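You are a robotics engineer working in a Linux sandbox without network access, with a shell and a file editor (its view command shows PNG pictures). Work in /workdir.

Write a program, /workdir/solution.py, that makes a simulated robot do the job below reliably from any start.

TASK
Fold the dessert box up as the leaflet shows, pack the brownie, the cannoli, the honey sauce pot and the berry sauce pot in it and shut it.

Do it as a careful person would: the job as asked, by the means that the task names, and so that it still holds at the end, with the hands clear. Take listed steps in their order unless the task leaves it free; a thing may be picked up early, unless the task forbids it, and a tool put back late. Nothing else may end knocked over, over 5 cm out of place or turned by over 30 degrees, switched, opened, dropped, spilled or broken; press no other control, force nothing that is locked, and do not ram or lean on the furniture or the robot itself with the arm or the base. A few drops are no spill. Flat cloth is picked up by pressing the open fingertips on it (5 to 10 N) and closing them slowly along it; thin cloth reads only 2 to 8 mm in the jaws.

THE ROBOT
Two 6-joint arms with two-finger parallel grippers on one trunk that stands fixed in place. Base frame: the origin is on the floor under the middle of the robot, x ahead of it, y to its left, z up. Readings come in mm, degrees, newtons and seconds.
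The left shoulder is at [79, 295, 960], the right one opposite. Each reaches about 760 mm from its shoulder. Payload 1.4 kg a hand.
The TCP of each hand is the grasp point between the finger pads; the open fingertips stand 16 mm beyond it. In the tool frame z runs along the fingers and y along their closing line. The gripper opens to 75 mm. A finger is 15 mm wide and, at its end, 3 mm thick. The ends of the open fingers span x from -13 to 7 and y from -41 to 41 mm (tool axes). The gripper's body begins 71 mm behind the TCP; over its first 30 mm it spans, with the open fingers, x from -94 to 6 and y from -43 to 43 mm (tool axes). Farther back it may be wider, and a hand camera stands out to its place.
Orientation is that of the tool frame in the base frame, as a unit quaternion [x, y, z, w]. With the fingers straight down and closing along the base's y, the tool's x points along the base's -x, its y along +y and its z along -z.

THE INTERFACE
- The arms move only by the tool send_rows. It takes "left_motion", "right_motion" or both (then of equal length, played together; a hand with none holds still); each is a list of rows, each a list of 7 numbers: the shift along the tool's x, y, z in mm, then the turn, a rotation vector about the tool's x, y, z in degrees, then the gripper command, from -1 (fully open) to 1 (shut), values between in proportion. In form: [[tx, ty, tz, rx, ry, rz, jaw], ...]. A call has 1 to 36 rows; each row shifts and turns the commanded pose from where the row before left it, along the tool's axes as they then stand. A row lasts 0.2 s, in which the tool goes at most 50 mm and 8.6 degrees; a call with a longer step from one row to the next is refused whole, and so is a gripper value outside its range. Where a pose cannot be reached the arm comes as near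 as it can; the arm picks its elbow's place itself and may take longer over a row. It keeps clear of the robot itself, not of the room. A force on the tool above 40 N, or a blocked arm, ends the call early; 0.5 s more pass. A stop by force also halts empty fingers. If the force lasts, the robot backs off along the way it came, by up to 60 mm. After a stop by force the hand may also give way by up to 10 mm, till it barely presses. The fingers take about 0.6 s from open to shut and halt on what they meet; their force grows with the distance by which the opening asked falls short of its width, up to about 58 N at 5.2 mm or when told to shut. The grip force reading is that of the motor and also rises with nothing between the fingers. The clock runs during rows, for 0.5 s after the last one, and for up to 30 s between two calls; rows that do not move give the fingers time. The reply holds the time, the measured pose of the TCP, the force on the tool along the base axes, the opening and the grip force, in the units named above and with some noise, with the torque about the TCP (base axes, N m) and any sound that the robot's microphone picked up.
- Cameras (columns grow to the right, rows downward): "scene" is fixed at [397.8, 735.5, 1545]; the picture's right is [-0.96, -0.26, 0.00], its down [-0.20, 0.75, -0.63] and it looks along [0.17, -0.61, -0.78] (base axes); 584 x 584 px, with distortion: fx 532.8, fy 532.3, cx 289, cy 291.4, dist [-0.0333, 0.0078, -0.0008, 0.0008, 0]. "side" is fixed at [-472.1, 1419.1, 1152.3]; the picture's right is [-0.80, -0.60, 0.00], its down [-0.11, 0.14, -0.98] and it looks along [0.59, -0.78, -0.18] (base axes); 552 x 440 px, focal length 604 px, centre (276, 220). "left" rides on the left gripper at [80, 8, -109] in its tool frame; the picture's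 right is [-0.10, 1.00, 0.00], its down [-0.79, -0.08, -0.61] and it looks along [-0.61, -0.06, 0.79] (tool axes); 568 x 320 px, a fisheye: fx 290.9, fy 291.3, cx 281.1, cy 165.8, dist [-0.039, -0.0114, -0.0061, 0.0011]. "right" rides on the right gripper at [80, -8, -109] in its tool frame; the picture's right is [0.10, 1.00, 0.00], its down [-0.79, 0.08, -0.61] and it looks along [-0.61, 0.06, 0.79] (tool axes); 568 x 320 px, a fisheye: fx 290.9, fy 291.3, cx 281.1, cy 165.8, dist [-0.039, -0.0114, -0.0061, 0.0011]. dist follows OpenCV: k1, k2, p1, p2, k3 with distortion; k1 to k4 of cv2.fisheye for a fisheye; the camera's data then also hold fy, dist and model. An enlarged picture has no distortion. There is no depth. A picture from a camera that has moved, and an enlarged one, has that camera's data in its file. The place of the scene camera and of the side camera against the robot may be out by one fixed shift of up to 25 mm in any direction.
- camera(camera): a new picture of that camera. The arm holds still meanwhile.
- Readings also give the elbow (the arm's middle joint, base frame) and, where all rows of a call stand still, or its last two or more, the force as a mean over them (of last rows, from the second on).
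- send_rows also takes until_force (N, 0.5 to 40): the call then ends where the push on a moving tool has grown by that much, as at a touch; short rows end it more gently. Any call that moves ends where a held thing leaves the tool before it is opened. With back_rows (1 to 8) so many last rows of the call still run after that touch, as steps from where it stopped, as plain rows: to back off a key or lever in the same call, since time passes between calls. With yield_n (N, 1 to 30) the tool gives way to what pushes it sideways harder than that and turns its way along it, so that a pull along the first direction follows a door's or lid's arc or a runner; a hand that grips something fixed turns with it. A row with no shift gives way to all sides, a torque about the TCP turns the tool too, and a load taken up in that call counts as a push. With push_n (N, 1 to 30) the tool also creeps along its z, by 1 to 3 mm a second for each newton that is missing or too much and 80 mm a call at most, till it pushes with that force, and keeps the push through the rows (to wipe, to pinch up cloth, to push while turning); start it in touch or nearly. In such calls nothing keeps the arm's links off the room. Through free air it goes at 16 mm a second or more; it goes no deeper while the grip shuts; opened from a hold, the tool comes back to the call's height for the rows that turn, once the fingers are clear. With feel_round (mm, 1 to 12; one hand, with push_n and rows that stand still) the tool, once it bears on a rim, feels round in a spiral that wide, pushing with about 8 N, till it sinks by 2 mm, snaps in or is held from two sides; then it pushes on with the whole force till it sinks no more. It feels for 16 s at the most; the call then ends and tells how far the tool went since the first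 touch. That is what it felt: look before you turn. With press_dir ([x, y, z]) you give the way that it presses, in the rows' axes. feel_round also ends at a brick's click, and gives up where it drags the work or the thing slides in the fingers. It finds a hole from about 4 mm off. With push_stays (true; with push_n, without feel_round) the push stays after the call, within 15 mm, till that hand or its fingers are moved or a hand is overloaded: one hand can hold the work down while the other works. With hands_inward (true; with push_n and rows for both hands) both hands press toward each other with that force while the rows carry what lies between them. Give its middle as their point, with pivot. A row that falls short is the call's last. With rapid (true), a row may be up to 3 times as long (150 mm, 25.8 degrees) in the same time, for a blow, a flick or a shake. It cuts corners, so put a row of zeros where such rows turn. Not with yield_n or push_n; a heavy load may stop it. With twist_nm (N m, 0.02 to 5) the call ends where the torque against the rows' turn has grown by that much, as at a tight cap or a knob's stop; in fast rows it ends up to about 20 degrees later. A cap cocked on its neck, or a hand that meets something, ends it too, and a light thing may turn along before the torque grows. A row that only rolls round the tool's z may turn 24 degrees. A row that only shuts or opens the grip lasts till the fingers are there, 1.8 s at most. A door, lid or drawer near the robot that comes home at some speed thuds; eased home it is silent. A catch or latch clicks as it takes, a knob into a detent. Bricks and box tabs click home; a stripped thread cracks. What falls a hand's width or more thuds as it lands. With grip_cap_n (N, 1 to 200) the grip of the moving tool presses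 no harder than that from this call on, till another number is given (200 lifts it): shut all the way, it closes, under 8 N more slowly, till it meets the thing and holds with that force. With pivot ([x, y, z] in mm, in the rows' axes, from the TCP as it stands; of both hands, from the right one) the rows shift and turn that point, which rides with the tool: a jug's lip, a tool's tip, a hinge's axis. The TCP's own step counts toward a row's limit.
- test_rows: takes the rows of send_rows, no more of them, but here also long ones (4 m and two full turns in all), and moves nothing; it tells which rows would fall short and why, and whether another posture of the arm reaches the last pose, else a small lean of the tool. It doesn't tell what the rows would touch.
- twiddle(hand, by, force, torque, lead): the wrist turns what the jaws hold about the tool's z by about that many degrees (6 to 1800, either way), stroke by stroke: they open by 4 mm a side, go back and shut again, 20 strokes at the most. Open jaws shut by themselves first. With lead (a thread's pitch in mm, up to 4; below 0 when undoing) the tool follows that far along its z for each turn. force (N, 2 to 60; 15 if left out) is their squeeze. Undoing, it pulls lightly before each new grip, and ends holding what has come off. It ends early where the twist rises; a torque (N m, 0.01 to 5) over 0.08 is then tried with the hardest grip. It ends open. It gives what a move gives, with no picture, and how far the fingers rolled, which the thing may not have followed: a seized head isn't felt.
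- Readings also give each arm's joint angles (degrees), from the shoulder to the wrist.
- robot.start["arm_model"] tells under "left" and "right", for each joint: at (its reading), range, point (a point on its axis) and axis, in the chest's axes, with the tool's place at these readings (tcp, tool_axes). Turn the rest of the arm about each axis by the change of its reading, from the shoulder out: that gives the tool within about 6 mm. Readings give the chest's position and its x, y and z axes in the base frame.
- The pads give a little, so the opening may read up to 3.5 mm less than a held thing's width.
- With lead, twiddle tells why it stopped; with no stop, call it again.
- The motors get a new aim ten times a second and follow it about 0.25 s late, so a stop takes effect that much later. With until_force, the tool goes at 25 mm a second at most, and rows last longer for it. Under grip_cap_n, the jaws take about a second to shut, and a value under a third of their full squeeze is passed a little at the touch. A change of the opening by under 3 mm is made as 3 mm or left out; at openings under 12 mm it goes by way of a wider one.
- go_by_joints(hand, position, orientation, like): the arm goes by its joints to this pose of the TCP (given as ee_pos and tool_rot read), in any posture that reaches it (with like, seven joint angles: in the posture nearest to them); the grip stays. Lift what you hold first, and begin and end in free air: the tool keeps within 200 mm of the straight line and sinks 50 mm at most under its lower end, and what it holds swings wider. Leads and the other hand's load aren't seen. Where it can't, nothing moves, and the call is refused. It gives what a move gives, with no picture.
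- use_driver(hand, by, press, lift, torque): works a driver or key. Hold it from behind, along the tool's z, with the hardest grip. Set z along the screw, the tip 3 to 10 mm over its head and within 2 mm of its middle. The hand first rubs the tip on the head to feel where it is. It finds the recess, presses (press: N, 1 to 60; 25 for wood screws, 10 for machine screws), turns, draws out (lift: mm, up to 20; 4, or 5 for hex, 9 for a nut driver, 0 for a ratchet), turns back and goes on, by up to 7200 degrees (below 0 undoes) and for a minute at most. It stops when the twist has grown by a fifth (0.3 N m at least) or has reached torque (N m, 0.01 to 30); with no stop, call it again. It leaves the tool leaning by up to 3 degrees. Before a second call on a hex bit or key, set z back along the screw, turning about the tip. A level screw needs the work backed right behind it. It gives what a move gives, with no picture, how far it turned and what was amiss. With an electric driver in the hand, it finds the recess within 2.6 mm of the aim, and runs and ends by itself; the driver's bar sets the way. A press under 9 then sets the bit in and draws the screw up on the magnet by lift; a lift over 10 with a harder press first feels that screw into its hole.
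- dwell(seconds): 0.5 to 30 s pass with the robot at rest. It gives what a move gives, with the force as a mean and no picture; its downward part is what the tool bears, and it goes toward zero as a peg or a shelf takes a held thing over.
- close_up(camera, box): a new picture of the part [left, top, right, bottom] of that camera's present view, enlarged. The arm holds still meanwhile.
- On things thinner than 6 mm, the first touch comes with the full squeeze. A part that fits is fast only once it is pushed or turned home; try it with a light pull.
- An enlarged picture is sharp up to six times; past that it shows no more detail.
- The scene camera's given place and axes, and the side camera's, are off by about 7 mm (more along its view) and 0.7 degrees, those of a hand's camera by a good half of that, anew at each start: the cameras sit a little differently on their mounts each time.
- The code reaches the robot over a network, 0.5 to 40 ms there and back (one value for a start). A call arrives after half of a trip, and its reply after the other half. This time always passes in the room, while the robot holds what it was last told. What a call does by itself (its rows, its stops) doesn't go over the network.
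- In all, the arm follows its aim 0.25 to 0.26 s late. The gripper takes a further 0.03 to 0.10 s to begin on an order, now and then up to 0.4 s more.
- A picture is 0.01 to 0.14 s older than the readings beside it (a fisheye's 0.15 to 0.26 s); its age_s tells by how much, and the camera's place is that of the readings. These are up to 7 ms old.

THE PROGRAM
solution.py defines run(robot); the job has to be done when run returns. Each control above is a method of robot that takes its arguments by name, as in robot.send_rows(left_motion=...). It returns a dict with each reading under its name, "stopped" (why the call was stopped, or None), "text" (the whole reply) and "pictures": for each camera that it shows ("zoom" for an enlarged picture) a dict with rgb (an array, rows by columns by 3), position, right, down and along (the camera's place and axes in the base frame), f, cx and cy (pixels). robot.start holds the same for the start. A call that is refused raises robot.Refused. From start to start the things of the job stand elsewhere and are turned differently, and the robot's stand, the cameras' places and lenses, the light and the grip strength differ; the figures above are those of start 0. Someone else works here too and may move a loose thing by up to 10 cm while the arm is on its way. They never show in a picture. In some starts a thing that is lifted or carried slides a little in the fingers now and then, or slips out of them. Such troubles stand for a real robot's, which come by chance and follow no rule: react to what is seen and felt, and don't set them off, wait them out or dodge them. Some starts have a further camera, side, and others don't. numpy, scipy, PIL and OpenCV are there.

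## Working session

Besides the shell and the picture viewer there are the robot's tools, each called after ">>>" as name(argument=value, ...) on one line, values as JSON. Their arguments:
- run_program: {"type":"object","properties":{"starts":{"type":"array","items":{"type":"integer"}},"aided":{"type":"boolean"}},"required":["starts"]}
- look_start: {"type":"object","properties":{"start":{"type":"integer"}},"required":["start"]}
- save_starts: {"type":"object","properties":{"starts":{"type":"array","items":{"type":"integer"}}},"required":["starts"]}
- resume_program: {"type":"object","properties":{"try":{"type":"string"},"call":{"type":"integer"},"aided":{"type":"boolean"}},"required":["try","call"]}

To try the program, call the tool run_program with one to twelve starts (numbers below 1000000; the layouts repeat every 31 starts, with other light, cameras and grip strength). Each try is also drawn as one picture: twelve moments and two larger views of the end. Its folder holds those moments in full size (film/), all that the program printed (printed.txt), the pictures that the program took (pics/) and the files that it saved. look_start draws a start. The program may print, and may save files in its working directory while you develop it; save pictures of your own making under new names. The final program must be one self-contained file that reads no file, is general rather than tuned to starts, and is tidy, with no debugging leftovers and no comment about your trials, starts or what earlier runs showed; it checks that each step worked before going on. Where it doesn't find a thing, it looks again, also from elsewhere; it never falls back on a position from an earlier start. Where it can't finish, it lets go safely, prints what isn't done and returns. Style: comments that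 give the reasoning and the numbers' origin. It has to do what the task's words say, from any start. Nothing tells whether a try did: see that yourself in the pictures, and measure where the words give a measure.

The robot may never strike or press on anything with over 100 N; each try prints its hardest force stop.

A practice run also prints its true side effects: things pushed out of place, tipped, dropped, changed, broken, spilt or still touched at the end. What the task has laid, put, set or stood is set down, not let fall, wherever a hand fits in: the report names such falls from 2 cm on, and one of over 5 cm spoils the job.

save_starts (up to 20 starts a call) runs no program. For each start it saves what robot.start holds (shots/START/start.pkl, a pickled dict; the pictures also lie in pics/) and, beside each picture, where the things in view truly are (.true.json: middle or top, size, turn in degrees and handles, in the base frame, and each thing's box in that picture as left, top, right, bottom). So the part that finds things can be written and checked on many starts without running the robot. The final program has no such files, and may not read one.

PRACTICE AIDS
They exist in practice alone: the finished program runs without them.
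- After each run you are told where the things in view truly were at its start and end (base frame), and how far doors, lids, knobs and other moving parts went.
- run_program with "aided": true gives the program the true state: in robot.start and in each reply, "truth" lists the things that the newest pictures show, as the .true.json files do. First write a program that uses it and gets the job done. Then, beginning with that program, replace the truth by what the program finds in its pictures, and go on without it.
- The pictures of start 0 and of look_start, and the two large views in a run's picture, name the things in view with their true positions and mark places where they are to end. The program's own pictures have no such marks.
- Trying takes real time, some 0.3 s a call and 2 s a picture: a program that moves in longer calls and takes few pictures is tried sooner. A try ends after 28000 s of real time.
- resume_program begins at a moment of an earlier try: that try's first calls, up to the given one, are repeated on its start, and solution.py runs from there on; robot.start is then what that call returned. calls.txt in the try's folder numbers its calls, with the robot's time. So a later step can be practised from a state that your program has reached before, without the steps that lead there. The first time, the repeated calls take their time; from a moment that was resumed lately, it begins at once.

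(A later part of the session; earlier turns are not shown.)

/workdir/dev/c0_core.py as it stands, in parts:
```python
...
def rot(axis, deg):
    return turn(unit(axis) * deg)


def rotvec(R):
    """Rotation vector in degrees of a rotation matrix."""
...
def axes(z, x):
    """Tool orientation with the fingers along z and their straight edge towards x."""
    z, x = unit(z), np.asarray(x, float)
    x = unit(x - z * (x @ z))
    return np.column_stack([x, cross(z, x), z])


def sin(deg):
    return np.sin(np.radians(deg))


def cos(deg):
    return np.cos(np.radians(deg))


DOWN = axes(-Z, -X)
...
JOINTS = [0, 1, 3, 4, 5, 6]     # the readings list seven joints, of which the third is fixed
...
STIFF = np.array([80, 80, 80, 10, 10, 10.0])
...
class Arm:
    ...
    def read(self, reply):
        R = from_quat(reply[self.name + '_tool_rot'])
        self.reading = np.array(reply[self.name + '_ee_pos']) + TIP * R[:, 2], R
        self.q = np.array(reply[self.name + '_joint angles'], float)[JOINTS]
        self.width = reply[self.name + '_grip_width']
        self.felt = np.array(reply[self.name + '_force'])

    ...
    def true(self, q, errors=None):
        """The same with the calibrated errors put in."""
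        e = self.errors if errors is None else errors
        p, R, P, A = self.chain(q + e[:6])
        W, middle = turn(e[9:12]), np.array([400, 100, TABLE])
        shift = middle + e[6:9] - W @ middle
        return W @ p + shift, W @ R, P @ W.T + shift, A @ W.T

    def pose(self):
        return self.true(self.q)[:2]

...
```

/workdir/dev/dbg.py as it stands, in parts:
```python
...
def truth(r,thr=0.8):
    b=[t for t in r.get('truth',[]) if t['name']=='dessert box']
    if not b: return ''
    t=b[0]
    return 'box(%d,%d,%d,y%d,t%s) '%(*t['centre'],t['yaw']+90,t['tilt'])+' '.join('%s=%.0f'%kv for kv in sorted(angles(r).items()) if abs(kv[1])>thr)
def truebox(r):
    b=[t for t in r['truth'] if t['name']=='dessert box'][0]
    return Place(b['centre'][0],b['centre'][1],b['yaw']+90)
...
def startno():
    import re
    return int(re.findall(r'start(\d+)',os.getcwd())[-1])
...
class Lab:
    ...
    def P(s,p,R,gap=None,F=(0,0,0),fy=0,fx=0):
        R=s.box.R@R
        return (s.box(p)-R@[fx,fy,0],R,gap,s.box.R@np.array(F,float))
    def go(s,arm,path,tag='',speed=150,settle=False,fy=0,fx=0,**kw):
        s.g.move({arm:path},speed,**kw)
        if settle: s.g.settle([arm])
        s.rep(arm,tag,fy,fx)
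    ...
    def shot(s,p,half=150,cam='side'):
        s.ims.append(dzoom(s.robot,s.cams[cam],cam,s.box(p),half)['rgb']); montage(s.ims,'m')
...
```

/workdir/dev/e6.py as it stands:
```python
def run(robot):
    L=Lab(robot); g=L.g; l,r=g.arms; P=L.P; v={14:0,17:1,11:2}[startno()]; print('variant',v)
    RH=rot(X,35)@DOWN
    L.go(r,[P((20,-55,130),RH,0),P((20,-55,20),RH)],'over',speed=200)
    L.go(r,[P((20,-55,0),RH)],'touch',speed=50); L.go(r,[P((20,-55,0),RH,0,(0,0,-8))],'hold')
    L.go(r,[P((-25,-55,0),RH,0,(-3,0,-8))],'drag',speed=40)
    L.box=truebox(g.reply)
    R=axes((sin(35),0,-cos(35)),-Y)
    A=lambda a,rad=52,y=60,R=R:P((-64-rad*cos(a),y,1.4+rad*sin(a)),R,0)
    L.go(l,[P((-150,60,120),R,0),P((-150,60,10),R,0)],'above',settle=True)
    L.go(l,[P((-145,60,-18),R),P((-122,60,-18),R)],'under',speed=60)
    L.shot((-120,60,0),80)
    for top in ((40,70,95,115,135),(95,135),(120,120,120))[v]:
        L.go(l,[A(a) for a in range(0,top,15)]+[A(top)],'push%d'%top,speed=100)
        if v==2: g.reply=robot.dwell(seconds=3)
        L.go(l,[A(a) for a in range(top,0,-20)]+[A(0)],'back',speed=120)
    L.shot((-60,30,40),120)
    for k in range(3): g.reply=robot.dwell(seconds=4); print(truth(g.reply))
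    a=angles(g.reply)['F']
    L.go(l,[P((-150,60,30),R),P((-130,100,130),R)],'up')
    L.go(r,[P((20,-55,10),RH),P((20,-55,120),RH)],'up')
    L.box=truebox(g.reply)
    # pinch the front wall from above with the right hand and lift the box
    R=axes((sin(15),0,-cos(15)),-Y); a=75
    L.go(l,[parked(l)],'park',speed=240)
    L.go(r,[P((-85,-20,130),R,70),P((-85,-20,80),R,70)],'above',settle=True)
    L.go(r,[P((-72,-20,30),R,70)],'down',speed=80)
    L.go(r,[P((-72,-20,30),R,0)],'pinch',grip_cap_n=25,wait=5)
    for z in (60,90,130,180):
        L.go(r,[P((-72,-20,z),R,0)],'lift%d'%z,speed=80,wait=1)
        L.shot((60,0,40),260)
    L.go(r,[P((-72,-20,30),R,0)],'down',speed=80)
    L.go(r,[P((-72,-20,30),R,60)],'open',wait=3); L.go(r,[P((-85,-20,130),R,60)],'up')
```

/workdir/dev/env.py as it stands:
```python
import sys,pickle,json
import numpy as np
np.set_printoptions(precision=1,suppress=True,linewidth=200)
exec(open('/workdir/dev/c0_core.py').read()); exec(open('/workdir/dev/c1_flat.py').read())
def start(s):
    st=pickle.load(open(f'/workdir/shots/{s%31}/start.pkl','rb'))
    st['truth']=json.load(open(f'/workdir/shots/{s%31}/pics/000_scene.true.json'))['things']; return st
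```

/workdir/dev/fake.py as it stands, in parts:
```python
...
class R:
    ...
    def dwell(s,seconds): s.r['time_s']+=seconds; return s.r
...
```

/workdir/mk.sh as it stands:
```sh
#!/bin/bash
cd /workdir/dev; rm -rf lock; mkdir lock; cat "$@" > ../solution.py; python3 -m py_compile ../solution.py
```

```bash
cd /workdir; python3 - <<'E'
s=open('dev/e6.py').read()
s=s.replace("RH=rot(X,35)@DOWN","RH=rot(Z,55)@rot(Y,-45)@DOWN")
s=s.replace("P((20,-55,130),RH,0)","P((0,-75,80),RH,0)").replace("P((20,-55,120),RH)","P((-20,-95,110),RH)")
s=s.replace("R=axes((sin(15),0,-cos(15)),-Y); a=75","R=axes((sin(15),0.5,-cos(15)),Y); a=75")
s=s.replace("-20,130),R","-60,110),R").replace("(-85,-20,80)","(-85,-60,80)").replace("(-72,-20,","(-72,-40,")
open('dev/e6.py','w').write(s)
E
./mk.sh c0_core.py c1_flat.py dbg.py e6.py; for s in 14 17 11; do python3 dev/fake.py $s 2>&1 | tail -3; done
```

```text
  File "solution.py", line 172, in trace
    raise Failed('the %s arm does not reach %s' % (self.name, np.round(p1)))
Failed: the right arm does not reach [390. 134. 850.]
  File "solution.py", line 172, in trace
    raise Failed('the %s arm does not reach %s' % (self.name, np.round(p1)))
Failed: the right arm does not reach [407. 112. 850.]
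  File "solution.py", line 172, in trace
    raise Failed('the %s arm does not reach %s' % (self.name, np.round(p1)))
Failed: the left arm does not reach [286. 265. 750.]
```

```bash
cd /workdir; python3 - <<'E'
s=open('dev/e6.py').read()
s=s.replace("R=axes((sin(15),0.5,-cos(15)),Y); a=75","R=axes((sin(15),0.5,-cos(15)),-Y); a=75")
s=s.replace("R=axes((sin(35),0,-cos(35)),-Y)","R=axes((sin(27),0,-cos(27)),-Y)").replace("{14:0,17:1,11:2}","{14:0,17:1,0:2}")
s=s.replace("(60,90,130,180)","(60,90,130)")
open('dev/e6.py','w').write(s)
E
./mk.sh c0_core.py c1_flat.py dbg.py e6.py; for s in 14 17 0; do python3 dev/fake.py $s 2>&1 | tail -1; done
```

```text
fake ok 14 69 s 35 calls
fake ok 17 60 s 29 calls
Failed: the right arm does not reach [418. 203. 870.]
```

>>> run_program(starts=[14,17], aided=true)

```text
start 14: the program ran to its end; ended at 117 s after 69 calls; force stops 0; side effects: none; picture: runs/012_start14/film.png
truly, at the start (base frame, mm): dessert box middle [472.0, 198.0, 741.0], turned -87.0 degrees; brownie middle [507.0, -161.0, 762.0], turned 66.0 degrees; dessert box inside top [476.0, 198.0, 743.0], turned -87.0 degrees; cannoli middle [432.0, -151.0, 763.0], turned 78.0 degrees; honey sauce pot middle [570.0, -215.0, 762.0], turned 74.0 degrees; berry sauce pot middle [647.0, -180.0, 762.0], turned 74.0 degrees; dessert box right front ear middle [383.0, 65.0, 741.0], turned to -0.0 degrees (shut 90.0, open 0.0); dessert box front wall middle [376.0, 194.0, 741.0], turned to 0.0 degrees (shut 90.0, open 0.0); dessert box right outer wall middle [479.0, 62.0, 741.0], turned to 0.0 degrees (shut 90.0, open 0.0); dessert box right wall top middle [480.0, 27.0, 741.0], turned to 0.0 degrees (shut 90.0, open 0.0); dessert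 box right inner wall middle [482.0, -9.0, 741.0], turned to 0.0 degrees (shut 90.0, open 0.0); dessert box left front ear middle [370.0, 322.0, 741.0], turned to -0.0 degrees (shut 90.0, open 0.0); dessert box right back ear middle [573.0, 74.0, 741.0], turned to 0.0 degrees (shut 90.0, open 0.0); dessert box back wall middle [568.0, 203.0, 741.0], turned to -0.0 degrees (shut 90.0, open 0.0); dessert box left outer wall middle [465.0, 334.0, 741.0], turned to 0.0 degrees (shut 90.0, open 0.0); dessert box left wall top middle [463.0, 370.0, 741.0], turned to 0.0 degrees (shut 90.0, open 0.0)
truly, at the end (base frame, mm): dessert box middle [464.0, 204.0, 742.0], turned -92.0 degrees; brownie middle [507.0, -161.0, 762.0], turned 66.0 degrees; dessert box inside top [468.0, 204.0, 743.0], turned -92.0 degrees; cannoli middle [432.0, -151.0, 763.0], turned 78.0 degrees; honey sauce pot middle [570.0, -215.0, 762.0], turned 74.0 degrees; berry sauce pot middle [647.0, -180.0, 762.0], turned 74.0 degrees; dessert box front wall middle [368.0, 206.0, 742.0], turned to 0.0 degrees (shut 90.0, open 0.0); dessert box right front ear middle [366.0, 78.0, 742.0], turned to 0.0 degrees (shut 90.0, open 0.0); dessert box right outer wall middle [461.0, 68.0, 742.0], turned to 0.0 degrees (shut 90.0, open 0.0); dessert box right wall top middle [460.0, 32.0, 742.0], turned to 0.0 degrees (shut 90.0, open 0.0); dessert box right inner wall middle [459.0, -3.0, 742.0], turned to 0.0 degrees (shut 90.0, open 0.0); dessert box left front ear middle [372.0, 335.0, 742.0], turned to 0.0 degrees (shut 90.0, open 0.0); dessert box right back ear middle [556.0, 73.0, 742.0], turned to 0.3 degrees (shut 90.0, open 0.0); dessert box back wall middle [561.0, 201.0, 742.0], turned to -0.0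 degrees (shut 90.0, open 0.0); dessert box left outer wall middle [468.0, 340.0, 742.0], turned to 0.1 degrees (shut 90.0, open 0.0); dessert box left wall top middle [469.0, 376.0, 742.0], turned to -0.1 degrees (shut 90.0, open 0.0)
truly, parts that move: dessert box right front ear turns from 90 (shut) to 0 (open) degrees: -0 at the start, -0 to -0 on the way, 0 at the end; dessert box front wall turns from 90 (shut) to 0 (open) degrees: 0 at the start, 0 to 0.3 on the way, 0 at the end; dessert box right outer wall turns from 90 (shut) to 0 (open) degrees: 0 at the start, 0 to 0.3 on the way, 0 at the end; dessert box right wall top turns from 90 (shut) to 0 (open) degrees: 0 at the start, 0 to 0 on the way, 0 at the end; dessert box right inner wall turns from 90 (shut) to 0 (open) degrees: 0 at the start, 0 to 0 on the way, 0 at the end; dessert box left front ear turns from 90 (shut) to 0 (open) degrees: -0 at the start, -0 to -0 on the way, 0 at the end; dessert box right back ear turns from 90 (shut) to 0 (open) degrees: 0 at the start, 0 to 0.3 on the way, 0.3 at the end; dessert box back wall turns from 90 (shut) to 0 (open) degrees: -0 at the start, -0 to -0 on the way, -0 at the end
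y1,t0) 
57 above l [-149.3   59.4   11.1] e [ 0.7 -0.6  1.1] F [-1.   1.1 -5.8] w 0.0 box(457,200,741,y1,t0) 
59 under l [-127.7   59.1  -21.4] e [-5.7 -0.9 -3.4] F [-3.3  1.3  2.6] w 0.0 box(458,200,741,y1,t0) 
60 push40 l [-97.   58.6  40.7] e [ 6.8 -1.4  5.9] F [-0.9 -0.2 -3.5] w 0.0 box(458,200,741,y0,t0) 
61 back l [-134.4   57.6   -6.7] e [-18.4  -2.4  -8.1] F [1.1 0.6 2.9] w 0.0 box(458,200,741,y0,t0) 
63 push70 l [-82.3  57.5  48.5] e [-0.5 -2.5 -1.8] F [-4.5  1.1  0.8] w 0.0 box(459,200,741,y-1,t0) 
65 back l [-130.2   57.6   -5.2] e [-14.2  -2.4  -6.6] F [0.7 0.9 5.6] w 0.0 box(459,200,741,y-1,t0) 
67 push95 l [-60.7  57.5  50. ] e [-1.2 -2.5 -3.1] F [-4.4 -0.4  1.1] w 0.0 box(459,200,741,y-1,t0) 
68 back l [-129.8   57.6   -5.4] e [-13.8  -2.4  -6.8] F [0.  0.9 3.4] w 0.0 box(459,200,741,y-1,t0) 
71 push115 l [-41.9  57.1  47.3] e [ 0.1 -2.9 -1.2] F [-5.1  0.6  2.2] w 0.0 box(459,200,741,y-1,t0) 
73 back l [-130.3   57.6   -5.6] e [-14.3  -2.4  -7. ] F [0.9 0.1 4.2] w 0.0 box(459,200,741,y-1,t0) 
75 push135 l [-33.5  57.3  32.5] e [-6.3 -2.7 -5.7] F [-4.5  0.1  2.2] w 0.0 box(459,200,741,y-2,t0) 
77 back l [-129.3   58.5   -4.4] e [-13.3  -1.5  -5.8] F [ 0.1 -0.1  3.2] w 0.0 box(459,200,741,y-2,t0) 
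box(459,200,741,y-2,t0) 
box(459,200,741,y-2,t0) 
box(459,200,741,y-2,t0) 
93 up l [-121.6  102.2  137.6] e [8.4 2.2 7.6] F [ 0.8 -1.5 -2.9] w 0.0 box(459,200,741,y-2,t0) 
94 up r [-16.9 -92.3 111.2] e [3.1 2.7 1.2] F [ 4.3  5.4 -1.2] w 0.0 box(464,204,742,y-2,t0) 
97 park l [-199.   217.1  197. ] e [ 2.7 -2.  -3. ] F [-3.3 -5.3 -2.6] w 0.0 box(464,204,742,y-2,t0) 
102 above r [-85.9 -61.8  76.1] e [-0.9 -1.8 -3.9] F [-1.  -0.  -3.9] w 70.1 box(464,204,742,y-2,t0) 
103 down r [-72.8 -42.5  28.5] e [-0.8 -2.5 -1.5] F [-4.8 -8.3  2.2] w 70.1 box(464,204,742,y-2,t0) 
108 pinch r [-70.7 -39.   30.4] e [1.3 1.  0.4] F [-2.9 -6.   1.5] w 0.0 box(464,204,742,y-2,t0) 
109 lift60 r [-71.  -40.1  57.1] e [ 1.  -0.1 -2.9] F [-0.6  0.5 -2.4] w 0.0 box(464,204,742,y-2,t0) 
110 lift90 r [-71.6 -40.4  87.3] e [ 0.4 -0.4 -2.7] F [-0.4 -0.  -3.1] w 0.0 box(464,204,742,y-2,t0) 
112 lift130 r [-70.8 -40.3 124.7] e [ 1.2 -0.3 -5.3] F [-0.5  0.4 -2.3] w 0.0 box(464,204,742,y-2,t0) 
114 down r [-74.6 -45.1  25.9] e [-2.6 -5.1 -4.1] F [-0.2  0.1  1.6] w 0.0 box(464,204,742,y-2,t0) 
116 open r [-72.9 -42.4  26.9] e [-0.9 -2.4 -3.1] F [-0.5  0.3  1.7] w 60.1 box(464,204,742,y-2,t0) 
117 up r [-80.9 -56.3 114.2] e [4.1 3.7 4.2] F [4.2 6.7 0.2] w 60.1 box(464,204,742,y-2,t0)

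start 17: the program ran to its end; ended at 106 s after 63 calls; force stops 0; side effects: none; picture: runs/012_start17/film.png
truly, at the start (base frame, mm): dessert box middle [479.0, 187.0, 741.0], turned -79.0 degrees; brownie middle [575.0, -166.0, 762.0], turned -98.0 degrees; dessert box inside top [482.0, 188.0, 743.0], turned -79.0 degrees; cannoli middle [650.0, -156.0, 763.0], turned -86.0 degrees; honey sauce pot middle [500.0, -130.0, 762.0], turned -90.0 degrees; berry sauce pot middle [435.0, -185.0, 762.0], turned -90.0 degrees; dessert box front wall middle [384.0, 168.0, 741.0], turned to 0.0 degrees (shut 90.0, open 0.0); dessert box right front ear middle [410.0, 42.0, 741.0], turned to -0.0 degrees (shut 90.0, open 0.0); dessert box left front ear middle [360.0, 295.0, 741.0], turned to -0.0 degrees (shut 90.0, open 0.0); dessert box right outer wall middle [505.0, 54.0, 741.0], turned to 0.0 degrees (shut 90.0, open 0.0); dessert box right wall top middle [512.0, 19.0, 741.0], turned to 0.0 degrees (shut 90.0, open 0.0); dessert box right inner wall middle [519.0, -16.0, 741.0], turned to 0.0 degrees (shut 90.0, open 0.0); dessert box left outer wall middle [452.0, 321.0, 741.0], turned to 0.0 degrees (shut 90.0, open 0.0); dessert box left wall top middle [445.0, 356.0, 741.0], turned to 0.0 degrees (shut 90.0, open 0.0); dessert box back wall middle [573.0, 206.0, 741.0], turned to -0.0 degrees (shut 90.0, open 0.0); dessert box right back ear middle [597.0, 79.0, 741.0], turned to 0.0 degrees (shut 90.0, open 0.0)
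truly, at the end (base frame, mm): dessert box middle [456.0, 184.0, 742.0], turned -82.0 degrees; brownie middle [575.0, -166.0, 762.0], turned -98.0 degrees; dessert box inside top [460.0, 185.0, 743.0], turned -82.0 degrees; cannoli middle [650.0, -156.0, 763.0], turned -86.0 degrees; honey sauce pot middle [500.0, -130.0, 762.0], turned -90.0 degrees; berry sauce pot middle [435.0, -185.0, 762.0], turned -90.0 degrees; dessert box right front ear middle [379.0, 44.0, 742.0], turned to 0.0 degrees (shut 90.0, open 0.0); dessert box front wall middle [361.0, 171.0, 742.0], turned to 0.7 degrees (shut 90.0, open 0.0); dessert box right outer wall middle [475.0, 49.0, 742.0], turned to 0.0 degrees (shut 90.0, open 0.0); dessert box right wall top middle [479.0, 14.0, 742.0], turned to -0.0 degrees (shut 90.0, open 0.0); dessert box right inner wall middle [484.0, -21.0, 742.0], turned to -0.0 degrees (shut 90.0, open 0.0); dessert box right back ear middle [568.0, 69.0, 742.0], turned to 0.1 degrees (shut 90.0, open 0.0); dessert box left front ear middle [345.0, 299.0, 742.0], turned to -0.0 degrees (shut 90.0, open 0.0); dessert box back wall middle [552.0, 197.0, 741.0], turned to -0.0 degrees (shut 90.0, open 0.0); dessert box left outer wall middle [438.0, 319.0, 742.0], turned to 0.0 degrees (shut 90.0, open 0.0); dessert box left inner wall middle [429.0, 390.0, 742.0], turned to -0.0 degrees (shut 90.0, open 0.0)
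truly, parts that move: dessert box front wall turns from 90 (shut) to 0 (open) degrees: 0 at the start, 0 to 0.7 on the way, 0.7 at the end; dessert box right front ear turns from 90 (shut) to 0 (open) degrees: -0 at the start, -0 to -0 on the way, 0 at the end; dessert box left front ear turns from 90 (shut) to 0 (open) degrees: -0 at the start, -0 to -0 on the way, -0 at the end; dessert box right outer wall turns from 90 (shut) to 0 (open) degrees: 0 at the start, 0 to 0.1 on the way, 0 at the end; dessert box right wall top turns from 90 (shut) to 0 (open) degrees: 0 at the start, 0 to 0 on the way, -0 at the end; dessert box right inner wall turns from 90 (shut) to 0 (open) degrees: 0 at the start, 0 to 0 on the way, -0 at the end; dessert box left outer wall turns from 90 (shut) to 0 (open) degrees: 0 at the start, 0 to 0 on the way, 0 at the end; dessert box left wall top turns from 90 (shut) to 0 (open) degrees: 0 at the start, 0 to 0 on the way, -0 at the end
right 6 0.9 [-0.3  1.1  0.7 -3.1 -1.1 -0.5 -4.6 -3.3  2.7 -1.1 -1.1 -0.5  0.1 -0.9 -6.9 -0.2  0.3  0. ]
left 6 0.71 [ -0.1  -1.6   2.2   0.5   1.4  -3.9  12.5  -5.8  -8.    0.2   0.4  -0.1   1.1  -1.3 -10.4  -0.1  -0.4   0.1]
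variant 1
46 over r [ 15.5 -62.9  10.2] e [-4.5 -7.8 -9.8] F [-8.9 -6.2  0.7] w 0.0 box(479,187,741,y11,t0) 
47 touch r [ 22.6 -58.    4. ] e [ 2.6 -3.   4. ] F [-0.8 -1.2  3.4] w 0.0 box(479,187,741,y11,t0) 
48 hold r [ 20.7 -58.7   0.1] e [ 0.7 -3.7  0.1] F [-2.9 -1.9 11.9] w 0.0 box(479,188,741,y11,t0) 
50 drag r [-21.2 -60.    1.7] e [ 3.8 -5.   1.7] F [7.7 1.5 6.4] w 0.0 box(458,184,741,y9,t0) 
56 above l [-156.7   64.     5.4] e [-6.7  4.  -4.6] F [ 0.2 -1.7  3.2] w 0.0 box(457,184,741,y9,t0) 
58 under l [-126.6   61.3  -21.9] e [-4.6  1.3 -3.9] F [-2.8 -0.6  3.1] w 0.0 box(457,183,741,y9,t0) 
60 push95 l [-61.1  59.8  50.2] e [-1.6 -0.2 -3. ] F [-5.   0.5  1. ] w 0.0 box(458,184,741,y8,t0) 
62 back l [-129.8   64.9   -7.3] e [-13.8   4.9  -8.7] F [0.9 0.9 3.7] w 0.0 box(458,184,741,y8,t0) 
64 push135 l [-30.8  60.6  33.7] e [-3.6  0.6 -4.5] F [-4.2 -0.3  1.9] w 0.0 box(458,184,741,y8,t0) 
66 back l [-130.    65.3   -7.2] e [-14.    5.3  -8.6] F [1.  1.5 2.7] w 0.0 box(457,184,741,y8,t0) 
box(457,184,741,y8,t0) 
box(457,184,741,y8,t0) 
box(457,184,741,y8,t0) 
82 up l [-121.2   99.7  137.5] e [ 8.8 -0.3  7.6] F [ 1.3 -1.6 -2.8] w 0.0 box(457,184,741,y8,t0) 
84 up r [-16.5 -90.6 111.9] e [3.5 4.4 1.9] F [ 5.6  4.5 -0.3] w 0.0 box(456,184,742,y8,t0) 
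86 park l [-148.9  266.6  196.5] e [ 1.1 -2.8 -3.5] F [-3.5 -2.7 -1.8] w 0.0 box(456,184,742,y8,t0) 
91 above r [-87.7 -60.7  79.4] e [-2.6 -0.7 -0.6] F [ 5.5  6.1 -0.7] w 70.3 box(456,184,742,y8,t0) 
92 down r [-73.8 -46.1  26. ] e [-1.8 -6.1 -4. ] F [-4.4 -6.2  1.8] w 70.3 box(456,184,742,y8,t0) 
97 pinch r [-69.5 -40.9  30.4] e [ 2.5 -0.9  0.4] F [-3.8 -4.1  0.8] w 0.0 box(456,184,742,y8,t0) 
98 lift60 r [-69.7 -40.6  59.4] e [ 2.3 -0.6 -0.6] F [ 0.9 -1.5 -3.4] w 0.0 box(456,184,742,y8,t0) 
100 lift90 r [-70.9 -40.8  87.7] e [ 1.1 -0.8 -2.3] F [ 0.7 -0.3 -3. ] w 0.0 box(456,184,742,y8,t0) 
101 lift130 r [-70.6 -40.6 126.3] e [ 1.4 -0.6 -3.7] F [ 0.2  0.6 -2.6] w 0.0 box(456,184,742,y8,t0) 
103 down r [-74.9 -44.5  26.9] e [-2.9 -4.5 -3.1] F [ 0.7 -0.6  2.3] w 0.0 box(456,184,742,y8,t0) 
105 open r [-72.7 -42.4  27.4] e [-0.7 -2.4 -2.6] F [0.4 0.1 2.1] w 60.0 box(456,184,742,y8,t0) 
106 up r [-84.5 -57.5 111.8] e [0.5 2.5 1.8] F [3.5 4.6 0.2] w 60.0 box(456,184,742,y8,t0)
```

View /workdir/runs/012_start14/m.png

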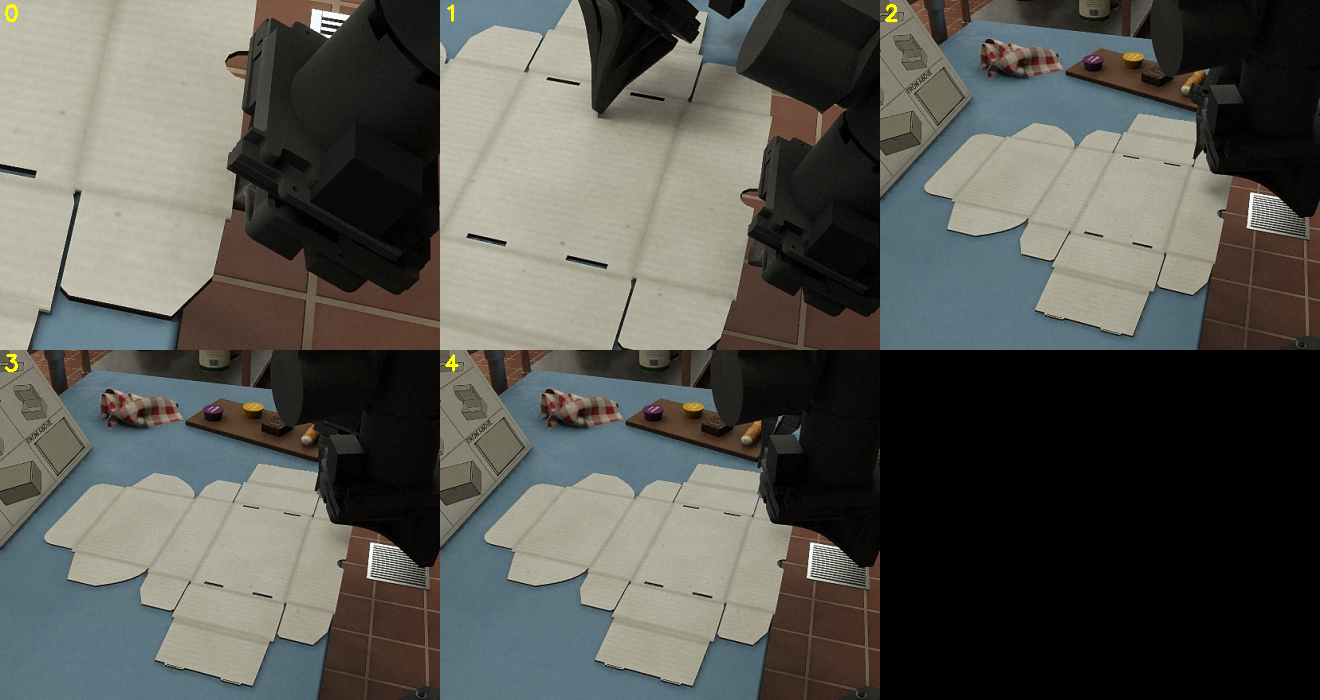

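```bash
cd /workdir; head -9 runs/012_start14/printed.txt
```

```text
right 6 0.97 [ -0.7  -1.    1.5  -1.   -1.6  -1.9  -2.   -3.3 -10.5  -1.3   0.1  -0.6   3.4   0.8  -7.4   0.2   0.9  -0.1]
left 6 0.84 [-0.7 -1.5  3.9  0.1 -0.7  0.5 20.9 -4.9 -0.8  0.5 -0.4 -0.   3.   1.2 -7.3 -0.4 -0.3 -0. ]
variant 0
47 over r [ 13.2 -64.2   6.7] e [ -6.8  -9.2 -13.3] F [-6.7 -6.   0.6] w 0.0 box(472,198,741,y3,t0) 
48 touch r [ 19.7 -57.4   3.8] e [-0.3 -2.3  3.8] F [-4.7 -5.   5.7] w 0.0 box(474,200,741,y3,t0) 
49 hold r [ 18.7 -58.8   0. ] e [-1.3 -3.8  0. ] F [-2.7 -3.8 12.9] w 0.0 box(474,200,741,y3,t0) 
51 drag r [-21.1 -57.2   1.8] e [ 3.9 -2.2  1.8] F [7.4 2.7 6.8] w 0.0 box(458,200,741,y1,t0) 
57 above l [-149.3   59.4   11.1] e [ 0.7 -0.6  1.1] F [-1.   1.1 -5.8] w 0.0 box(457,200,741,y1,t0) 
59 under l [-127.7   59.1  -21.4] e [-5.7 -0.9 -3.4] F [-3.3  1.3  2.6] w 0.0 box(458,200,741,y1,t0) 
```

```bash
cd /workdir; cat > dev/e6.py <<'E'
def run(robot):
    L=Lab(robot); g=L.g; l,r=g.arms; P=L.P; v={14:0,17:1,0:2}[startno()]; print('variant',v)
    RH=rot(Z,55)@rot(Y,-35)@DOWN
    L.go(r,[P((0,-75,80),RH,0),P((20,-55,30),RH)],'over',speed=200)
    L.go(r,[P((20,-55,0),RH)],'touch',speed=50); L.go(r,[P((20,-55,0),RH,0,(0,0,-8))],'hold')
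    L.go(r,[P((-30,-55,0),RH,0,(-3,0,-8))],'drag',speed=40)
    L.box=truebox(g.reply)
    T=lambda t:axes((sin(t),0,-cos(t)),-Y)
    R=T(38); fy=-37.5 if R[0,1]>0 else 37.5
    A=lambda a,rad=52,y=60,R=R:P((-64-rad*cos(a),y,1.4+rad*sin(a)),R,75,fy=fy)
    L.go(l,[P((-145,60,100),R,75,fy=fy),P((-145,60,10),R,fy=fy)],'above',settle=True,fy=fy)
    L.go(l,[P((-140,60,-18),R,fy=fy),P((-115,60,-18),R,fy=fy)],'under',speed=60,fy=fy)
    L.shot((-120,60,0),80)
    for a in (0,15,30,45,60): L.go(l,[A(a,48)],'arc%d'%a,speed=60,fy=fy)
    L.shot((-90,60,30),100)
    for top in ((60,75,95,115,135),(95,135),(120,120,120))[v]:
        L.go(l,[A(a,R=T(min(38,max(0,100-a)))) for a in range(45,top,15)]+[A(top,R=T(min(38,max(0,100-top))))],'push%d'%top,speed=100,fy=fy)
        L.go(l,[A(a,R=T(min(38,max(0,100-a)))) for a in range(top,10,-20)]+[A(10)],'back',speed=120,fy=fy)
    L.shot((-60,30,40),120)
    for k in range(3): g.reply=robot.dwell(seconds=4); print(truth(g.reply))
E
./mk.sh c0_core.py c1_flat.py dbg.py e6.py; for s in 14 17; do python3 dev/fake.py $s 2>&1 | tail -1; done
```

```text
fake ok 14 56 s 25 calls
fake ok 17 44 s 19 calls
```

>>> run_program(starts=[14], aided=true)

```text
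start 14: the program ran to its end; ended at 59 s after 31 calls; force stops 0; side effects: dessert box is still touched; picture: runs/013_start14/film.png
truly, at the start (base frame, mm): dessert box middle [472.0, 198.0, 741.0], turned -87.0 degrees; brownie middle [507.0, -161.0, 762.0], turned 66.0 degrees; dessert box inside top [476.0, 198.0, 743.0], turned -87.0 degrees; cannoli middle [432.0, -151.0, 763.0], turned 78.0 degrees; honey sauce pot middle [570.0, -215.0, 762.0], turned 74.0 degrees; berry sauce pot middle [647.0, -180.0, 762.0], turned 74.0 degrees; dessert box right front ear middle [383.0, 65.0, 741.0], turned to -0.0 degrees (shut 90.0, open 0.0); dessert box front wall middle [376.0, 194.0, 741.0], turned to 0.0 degrees (shut 90.0, open 0.0); dessert box right outer wall middle [479.0, 62.0, 741.0], turned to 0.0 degrees (shut 90.0, open 0.0); dessert box right wall top middle [480.0, 27.0, 741.0], turned to 0.0 degrees (shut 90.0, open 0.0); dessert box right inner wall middle [482.0, -9.0, 741.0], turned to 0.0 degrees (shut 90.0, open 0.0); dessert box left front ear middle [370.0, 322.0, 741.0], turned to -0.0 degrees (shut 90.0, open 0.0); dessert box right back ear middle [573.0, 74.0, 741.0], turned to 0.0 degrees (shut 90.0, open 0.0); dessert box back wall middle [568.0, 203.0, 741.0], turned to -0.0 degrees (shut 90.0, open 0.0); dessert box left outer wall middle [465.0, 334.0, 741.0], turned to 0.0 degrees (shut 90.0, open 0.0); dessert box left wall top middle [463.0, 370.0, 741.0], turned to 0.0 degrees (shut 90.0, open 0.0)
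truly, at the end (base frame, mm): dessert box middle [440.0, 198.0, 741.0], turned -92.0 degrees; brownie middle [507.0, -161.0, 762.0], turned 66.0 degrees; dessert box inside top [444.0, 197.0, 743.0], turned -92.0 degrees; cannoli middle [432.0, -151.0, 763.0], turned 78.0 degrees; honey sauce pot middle [570.0, -215.0, 762.0], turned 74.0 degrees; berry sauce pot middle [647.0, -180.0, 762.0], turned 74.0 degrees; dessert box right outer wall middle [435.0, 62.0, 742.0], turned to 0.2 degrees (shut 90.0, open 0.0); dessert box front wall middle [344.0, 201.0, 742.0], turned to 0.0 degrees (shut 90.0, open 0.0); dessert box left front ear middle [349.0, 330.0, 742.0], turned to 0.0 degrees (shut 90.0, open 0.0); dessert box right wall top middle [433.0, 26.0, 742.0], turned to -0.0 degrees (shut 90.0, open 0.0); dessert box right back ear middle [530.0, 65.0, 742.0], turned to 0.2 degrees (shut 90.0, open 0.0); dessert box back wall middle [536.0, 194.0, 741.0], turned to 0.0 degrees (shut 90.0, open 0.0); dessert box right front ear middle [340.0, 72.0, 742.0], turned to 0.0 degrees (shut 90.0, open 0.0); dessert box right inner wall middle [432.0, -9.0, 742.0], turned to -0.0 degrees (shut 90.0, open 0.0); dessert box left outer wall middle [445.0, 333.0, 742.0], turned to 0.0 degrees (shut 90.0, open 0.0); dessert box left wall top middle [446.0, 369.0, 742.0], turned to -0.0 degrees (shut 90.0, open 0.0)
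truly, parts that move: dessert box right front ear turns from 90 (shut) to 0 (open) degrees: -0 at the start, -0 to -0 on the way, 0 at the end; dessert box front wall turns from 90 (shut) to 0 (open) degrees: 0 at the start, 0 to 10.8 on the way, 0 at the end; dessert box right outer wall turns from 90 (shut) to 0 (open) degrees: 0 at the start, 0 to 0.2 on the way, 0.2 at the end; dessert box right wall top turns from 90 (shut) to 0 (open) degrees: 0 at the start, 0 to 0 on the way, -0 at the end; dessert box right inner wall turns from 90 (shut) to 0 (open) degrees: 0 at the start, 0 to 0 on the way, -0 at the end; dessert box left front ear turns from 90 (shut) to 0 (open) degrees: -0 at the start, -0 to -0 on the way, 0 at the end; dessert box right back ear turns from 90 (shut) to 0 (open) degrees: 0 at the start, 0 to 0.2 on the way, 0.2 at the end; dessert box back wall turns from 90 (shut) to 0 (open) degrees: -0 at the start, -0 to 1 on the way, 0 at the end
d r [ 17.8 -56.2   0. ] e [-2.2 -1.2  0. ] F [-0.8 -1.4 13.1] w 0.0 box(472,198,741,y3,t0) 
12 drag r [-25.5 -58.7   1.1] e [ 4.5 -3.7  1.1] F [8.8 3.7 7.2] w 0.0 box(442,196,741,y0,t0) 
17 above l [-128.1   61.    18.1] e [16.   1.2  9.2] F [ 3.7 -1.2 -5.3] w 75.0 box(441,196,741,y0,t0) 
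19 under l [-116.1   60.9  -17.2] e [-1.1  1.1  0.8] F [-3.4  0.4 -5.8] w 75.0 box(441,196,741,y0,t0) 
20 arc0 l [-120.1   61.5   -3.3] e [-7.5  1.7 -5.5] F [-1.7  1.7 -6.9] w 75.0 box(441,196,742,y-1,t0) F=9
21 arc15 l [-125.7   61.7    5.2] e [-14.1   1.9 -10.3] F [-2.5  2.1 -7.6] w 75.0 box(441,197,742,y-1,t0) F=10
22 arc30 l [-127.    62.2   13.4] e [-19.9   2.5 -14.2] F [-3.1  0.8 -7.9] w 75.0 box(442,197,743,y-2,t1) B=1 F=11
23 arc45 l [-92.   63.3  39.4] e [5.5 3.4 4.7] F [ 0.2  1.5 -4.6] w 75.0 box(442,197,741,y-2,t0) 
24 arc60 l [-84.3  63.7  45.3] e [3.2 4.  2.9] F [-0.5  2.4 -4.4] w 75.0 box(442,197,741,y-2,t0) 
25 push60 l [-88.3  62.4  48. ] e [1.3 2.2 2.1] F [-0.9  1.6 -4.9] w 75.0 box(442,197,741,y-2,t0) 
26 back l [-128.4   63.3    2. ] e [-12.    3.3 -10.1] F [ 0.7 -0.9  3.9] w 75.0 box(442,197,741,y-2,t0) 
28 push75 l [-66.9  63.2  52.8] e [9.9 2.9 2.6] F [-3.1  1.7  0.9] w 75.0 box(442,197,741,y-2,t0) 
30 back l [-128.8   61.5    1.8] e [-12.4   1.2 -10.2] F [-0.3 -0.7  5.8] w 75.0 box(441,197,741,y-2,t0) 
32 push95 l [-54.8  62.1  49.7] e [ 4.6  1.8 -2.6] F [-6.2  0.6 -1.1] w 75.0 box(441,197,741,y-2,t0) 
35 back l [-129.1   60.3    2.1] e [-12.8  -0.2  -9.8] F [-0.1 -0.2  5.9] w 75.0 box(441,197,741,y-2,t0) 
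  !! 37.4 left hand out of reach, approached as far as the arm can: row 11 (row 11: the arm would meet the other arm; short by 6.0 mm and 3.0 degrees)
37 push115 l [-54.9  61.5  49.4] e [-13.    1.2   3.4] F [-5.2  0.7  1. ] w 75.0 box(441,198,741,y-2,t0) 
40 back l [-136.6   60.3    3.6] e [-21.8  -0.1  -6.4] F [ 0.6 -1.4  5.1] w 75.0 box(441,198,741,y-2,t0) 
  !! 43.0 left hand out of reach, approached as far as the arm can: row 12 (row 12: the arm would meet the other arm; short by 5.0 mm and 0.0 degrees)
43 push135 l [-56.7  61.3  49. ] e [-29.5   0.9  13.1] F [-6.   0.5  0.8] w 75.0 box(440,198,741,y-2,t0) 
  !! 45.5 left hand out of reach, approached as far as the arm can: row 10 (row 10: joint 3 at its end (1 is at the shoulder); short by 7.0 mm and 0.0 degrees)
46 back l [-163.8   59.4   22.4] e [-47.7  -1.   10.7] F [ 0.5 -2.   4.9] w 75.0 box(440,198,741,y-2,t0) 
box(440,198,741,y-2,t0) 
box(440,198,741,y-2,t0) 
box(440,198,741,y-2,t0)
```

```bash
cd /workdir; head -5 runs/013_start14/printed.txt; ls runs/013_start14 runs/013_start14/film
```

```text
variant 0
7 over r [ 14.8 -59.3  23. ] e [-5.1 -4.2 -7. ] F [-9.3 -8.9 -0.2] w 0.0 box(472,198,741,y3,t0) 
8 touch r [ 18.7 -56.4   3.7] e [-1.3 -1.4  3.7] F [ 1.2 -0.1  2.5] w 0.0 box(472,198,742,y3,t0) 
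10 hold r [ 17.8 -56.2   0. ] e [-2.2 -1.2  0. ] F [-0.8 -1.4 13.1] w 0.0 box(472,198,741,y3,t0) 
12 drag r [-25.5 -58.7   1.1] e [ 4.5 -3.7  1.1] F [8.8 3.7 7.2] w 0.0 box(442,196,741,y0,t0) 
runs/013_start14:
calls.txt
film
film.png
log.pkl
m.png
pics
printed.txt
solution.py

runs/013_start14/film:
00_0s.png
01_7s.png
02_15s.png
03_21s.png
04_26s.png
05_32s.png
06_32s.png
07_37s.png
08_43s.png
09_50s.png
10_59s.png
11_59s.png
```

View /workdir/runs/013_start14/film.png

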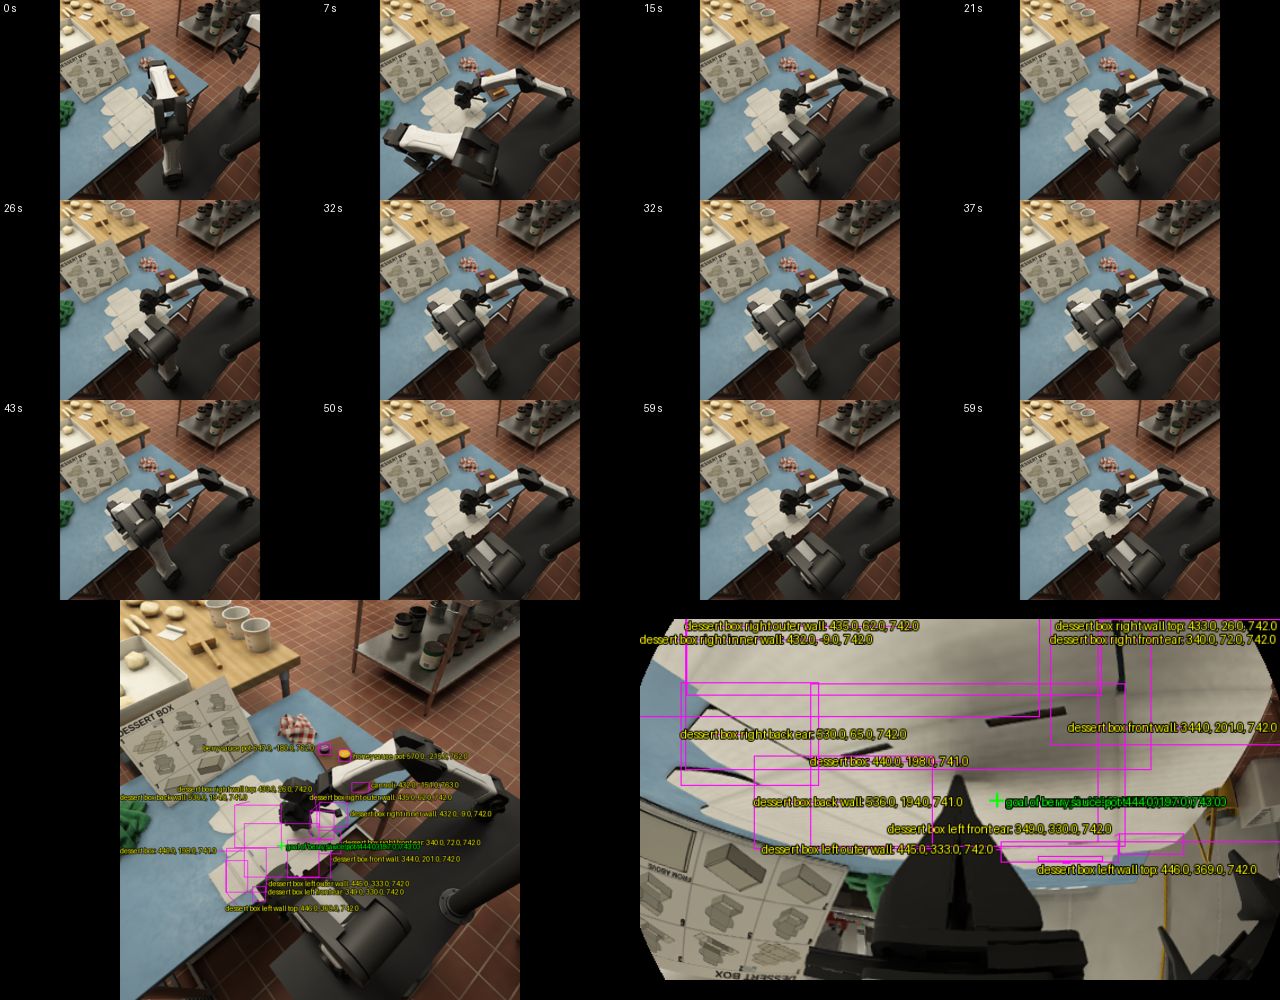

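View /workdir/runs/013_start14/m.png

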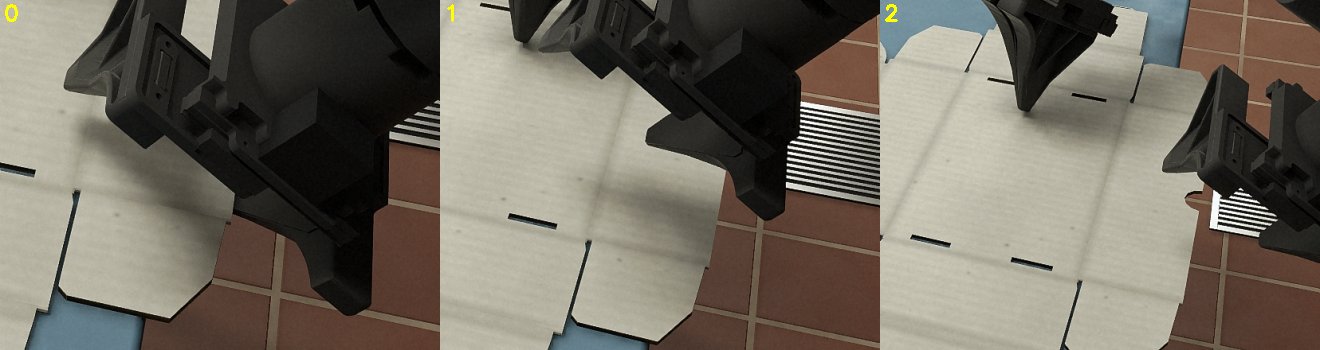

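```bash
cd /workdir; python3 - <<'E'
exec(open('/workdir/dev/env.py').read())
L=pickle.load(open('runs/013_start14/log.pkl','rb'))
for e in L[3:16]:
    r=e['r']; print(r['time_s'], 'q',np.array(r['left_joint angles'])[JOINTS],'goal-q',e['goal']['left']-np.array(r['left_joint angles'])[JOINTS], r['left_force'], r['left_wrist_torque'])
E
```

```text
9.6 q [-32.7   4.  105.1  69.7  91.9 -14.3] goal-q [ 0.  -0.6 -0.4  0.3 -1.4  0.4] [-2.9, -3.5, -1.5] [-0.01, 0.09, 0.1]
11.5 q [-32.7   4.  105.1  69.7  91.9 -14.3] goal-q [ 0.  -0.6 -0.4  0.3 -1.4  0.4] [-3.5, -2.9, -0.7] [-0.01, 0.13, 0.06]
15.3 q [ -1.9   6.4 172.1 -34.9  88.7  87.9] goal-q [-0.1 -0.4  2.2 -5.5 -0.  -0.2] [1.1, 1.5, 2.1] [-0.07, 0.13, -0.09]
16.0 q [ -2.    5.1 172.3 -40.7  88.6  87.4] goal-q [0.  0.9 2.  0.3 0.1 0.3] [2.7, 0.7, -2.6] [-0.07, 0.13, 0.0]
16.7 q [ -1.9   6.2 172.3 -40.4  88.9  87.6] goal-q [-0.1 -0.2  2.  -0.  -0.2  0.1] [-0.3, 0.8, 2.1] [-0.05, -0.15, -0.09]
17.4 q [ -2.3   5.3 172.4 -40.   88.4  87.8] goal-q [ 0.3  0.7  1.9 -0.4  0.3 -0.1] [3.7, -1.2, -5.3] [0.09, -0.09, 0.01]
19.1 q [ -1.8  26.1 168.1 -54.3  88.8  88.1] goal-q [ 0.4  0.3 -0.3 -0.   0.2  0. ] [-3.4, 0.4, -5.8] [0.03, -0.14, -0.1]
20.0 q [ -1.8  16.  167.7 -42.2  89.1  88.1] goal-q [ 0.4 -0.5 -0.5 -0.6 -0.1 -0. ] [-1.7, 1.7, -6.9] [-0.06, -0.17, -0.07]
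20.9 q [ -1.7   9.5 167.3 -33.8  89.4  88.1] goal-q [ 0.2 -0.5 -0.8 -1.7 -0.4 -0. ] [-2.5, 2.1, -7.6] [-0.03, -0.15, -0.08]
21.9 q [ -1.7   4.5 166.1 -26.5  89.6  88.2] goal-q [ 0.3 -0.4 -1.3 -2.4 -0.6 -0.1] [-3.1, 0.8, -7.9] [-0.06, -0.13, -0.04]
22.8 q [ -1.6   0.8 162.2 -24.4  89.7  88.2] goal-q [ 0.2  0.5  0.2  0.6 -0.6 -0. ] [0.2, 1.5, -4.6] [0.04, -0.14, -0.06]
23.7 q [ -1.6   0.2 159.9 -21.3  89.8  88.4] goal-q [ 0.3  0.3 -0.2  1.  -0.7 -0.2] [-0.5, 2.4, -4.4] [0.01, -0.11, -0.04]
24.6 q [ -1.3  -1.7 160.3 -19.7  89.8  88. ] goal-q [-0.   0.5 -0.5  1.  -0.7  0.2] [-0.9, 1.6, -4.9] [-0.04, -0.12, 0.01]
```

```bash
cd /workdir
cat > dev/e6.py <<'E'
def run(robot):
    L=Lab(robot); g=L.g; l,r=g.arms; P=L.P; v={14:0,17:1,0:2}[startno()]; print('variant',v)
    RH=rot(Z,65)@rot(Y,-35)@DOWN
    L.go(r,[P((0,-85,80),RH,0),P((10,-70,30),RH)],'over',speed=200)
    L.go(r,[P((10,-70,0),RH)],'touch',speed=50); L.go(r,[P((10,-70,0),RH,0,(0,0,-10))],'hold')
    L.go(r,[P((-40,-70,0),RH,0,(-4,0,-10))],'drag',speed=40)
    L.go(r,[P((-40,-70,0),RH,0,(0,0,-14))],'hold',speed=40)
    L.box=truebox(g.reply)
    T=lambda t:axes((sin(t),0,-cos(t)),Y)
    R=T(30); fy=-37.5 if R[0,1]>0 else 37.5
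    Q=lambda x,z,R=R,F=(0,0,0):P((x,60,z),R,75,F,fy=fy)
    L.go(l,[Q(-138,40),Q(-138,10)],'above',fy=fy)
    L.go(l,[Q(-135,-25),Q(-115,-25)],'under',speed=60,fy=fy)
    for x,z in ((-108,-15),(-100,-5),(-90,6),(-78,14),(-66,20)): L.go(l,[Q(x,z,F=(1.5,0,1.5))],'push',speed=40,fy=fy)
    L.shot((-90,60,30),100)
    A=lambda a,gap,rad=20:P((-64-rad*cos(a),60,1.4+rad*sin(a)),T(90-a),gap)
    L.go(l,[A(60,40),A(60,20),A(60,6)],'straddle',speed=60)
    L.go(l,[A(60,0)],'pinch',wait=3,grip_cap_n=30)
    for top in ((60,75,90,105,120,135),(90,135,135))[v]:
        L.go(l,[A(a,0) for a in range(70,top,10)]+[A(top,0)],'bend%d'%top,speed=100,wait=1); print('   tq',g.reply['left_wrist_torque'],rotvec(l.pose()[1]@l.true(l.goal)[1].T))
        L.go(l,[A(a,0) for a in range(top,max(50,top-35),-10)]+[A(max(50,top-35),60)],'open',speed=100,wait=3)
        L.go(l,[A(max(50,top-35),0)],'pinch',wait=3)
    L.go(l,[A(90,0),A(90,70)],'open',speed=100,wait=3)
    L.shot((-60,30,40),120)
    for k in range(3): g.reply=robot.dwell(seconds=4); print(truth(g.reply))
E
./mk.sh c0_core.py c1_flat.py dbg.py e6.py; for s in 14 17; do python3 dev/fake.py $s 2>&1 | tail -1; done
```

```text
Failed: the left arm does not reach [418. 255. 757.]
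Failed: the left arm does not reach [417. 236. 757.]
```

```bash
cd /workdir; sed -i 's/(60,75,90,105,120,135),(90,135,135)/(60,75,90,105,120),(90,120,120)/' dev/e6.py; ./mk.sh c0_core.py c1_flat.py dbg.py e6.py; for s in 14 17; do python3 dev/fake.py $s 2>&1 | tail -1; done
```

```text
fake ok 14 67 s 31 calls
fake ok 17 59 s 25 calls
```

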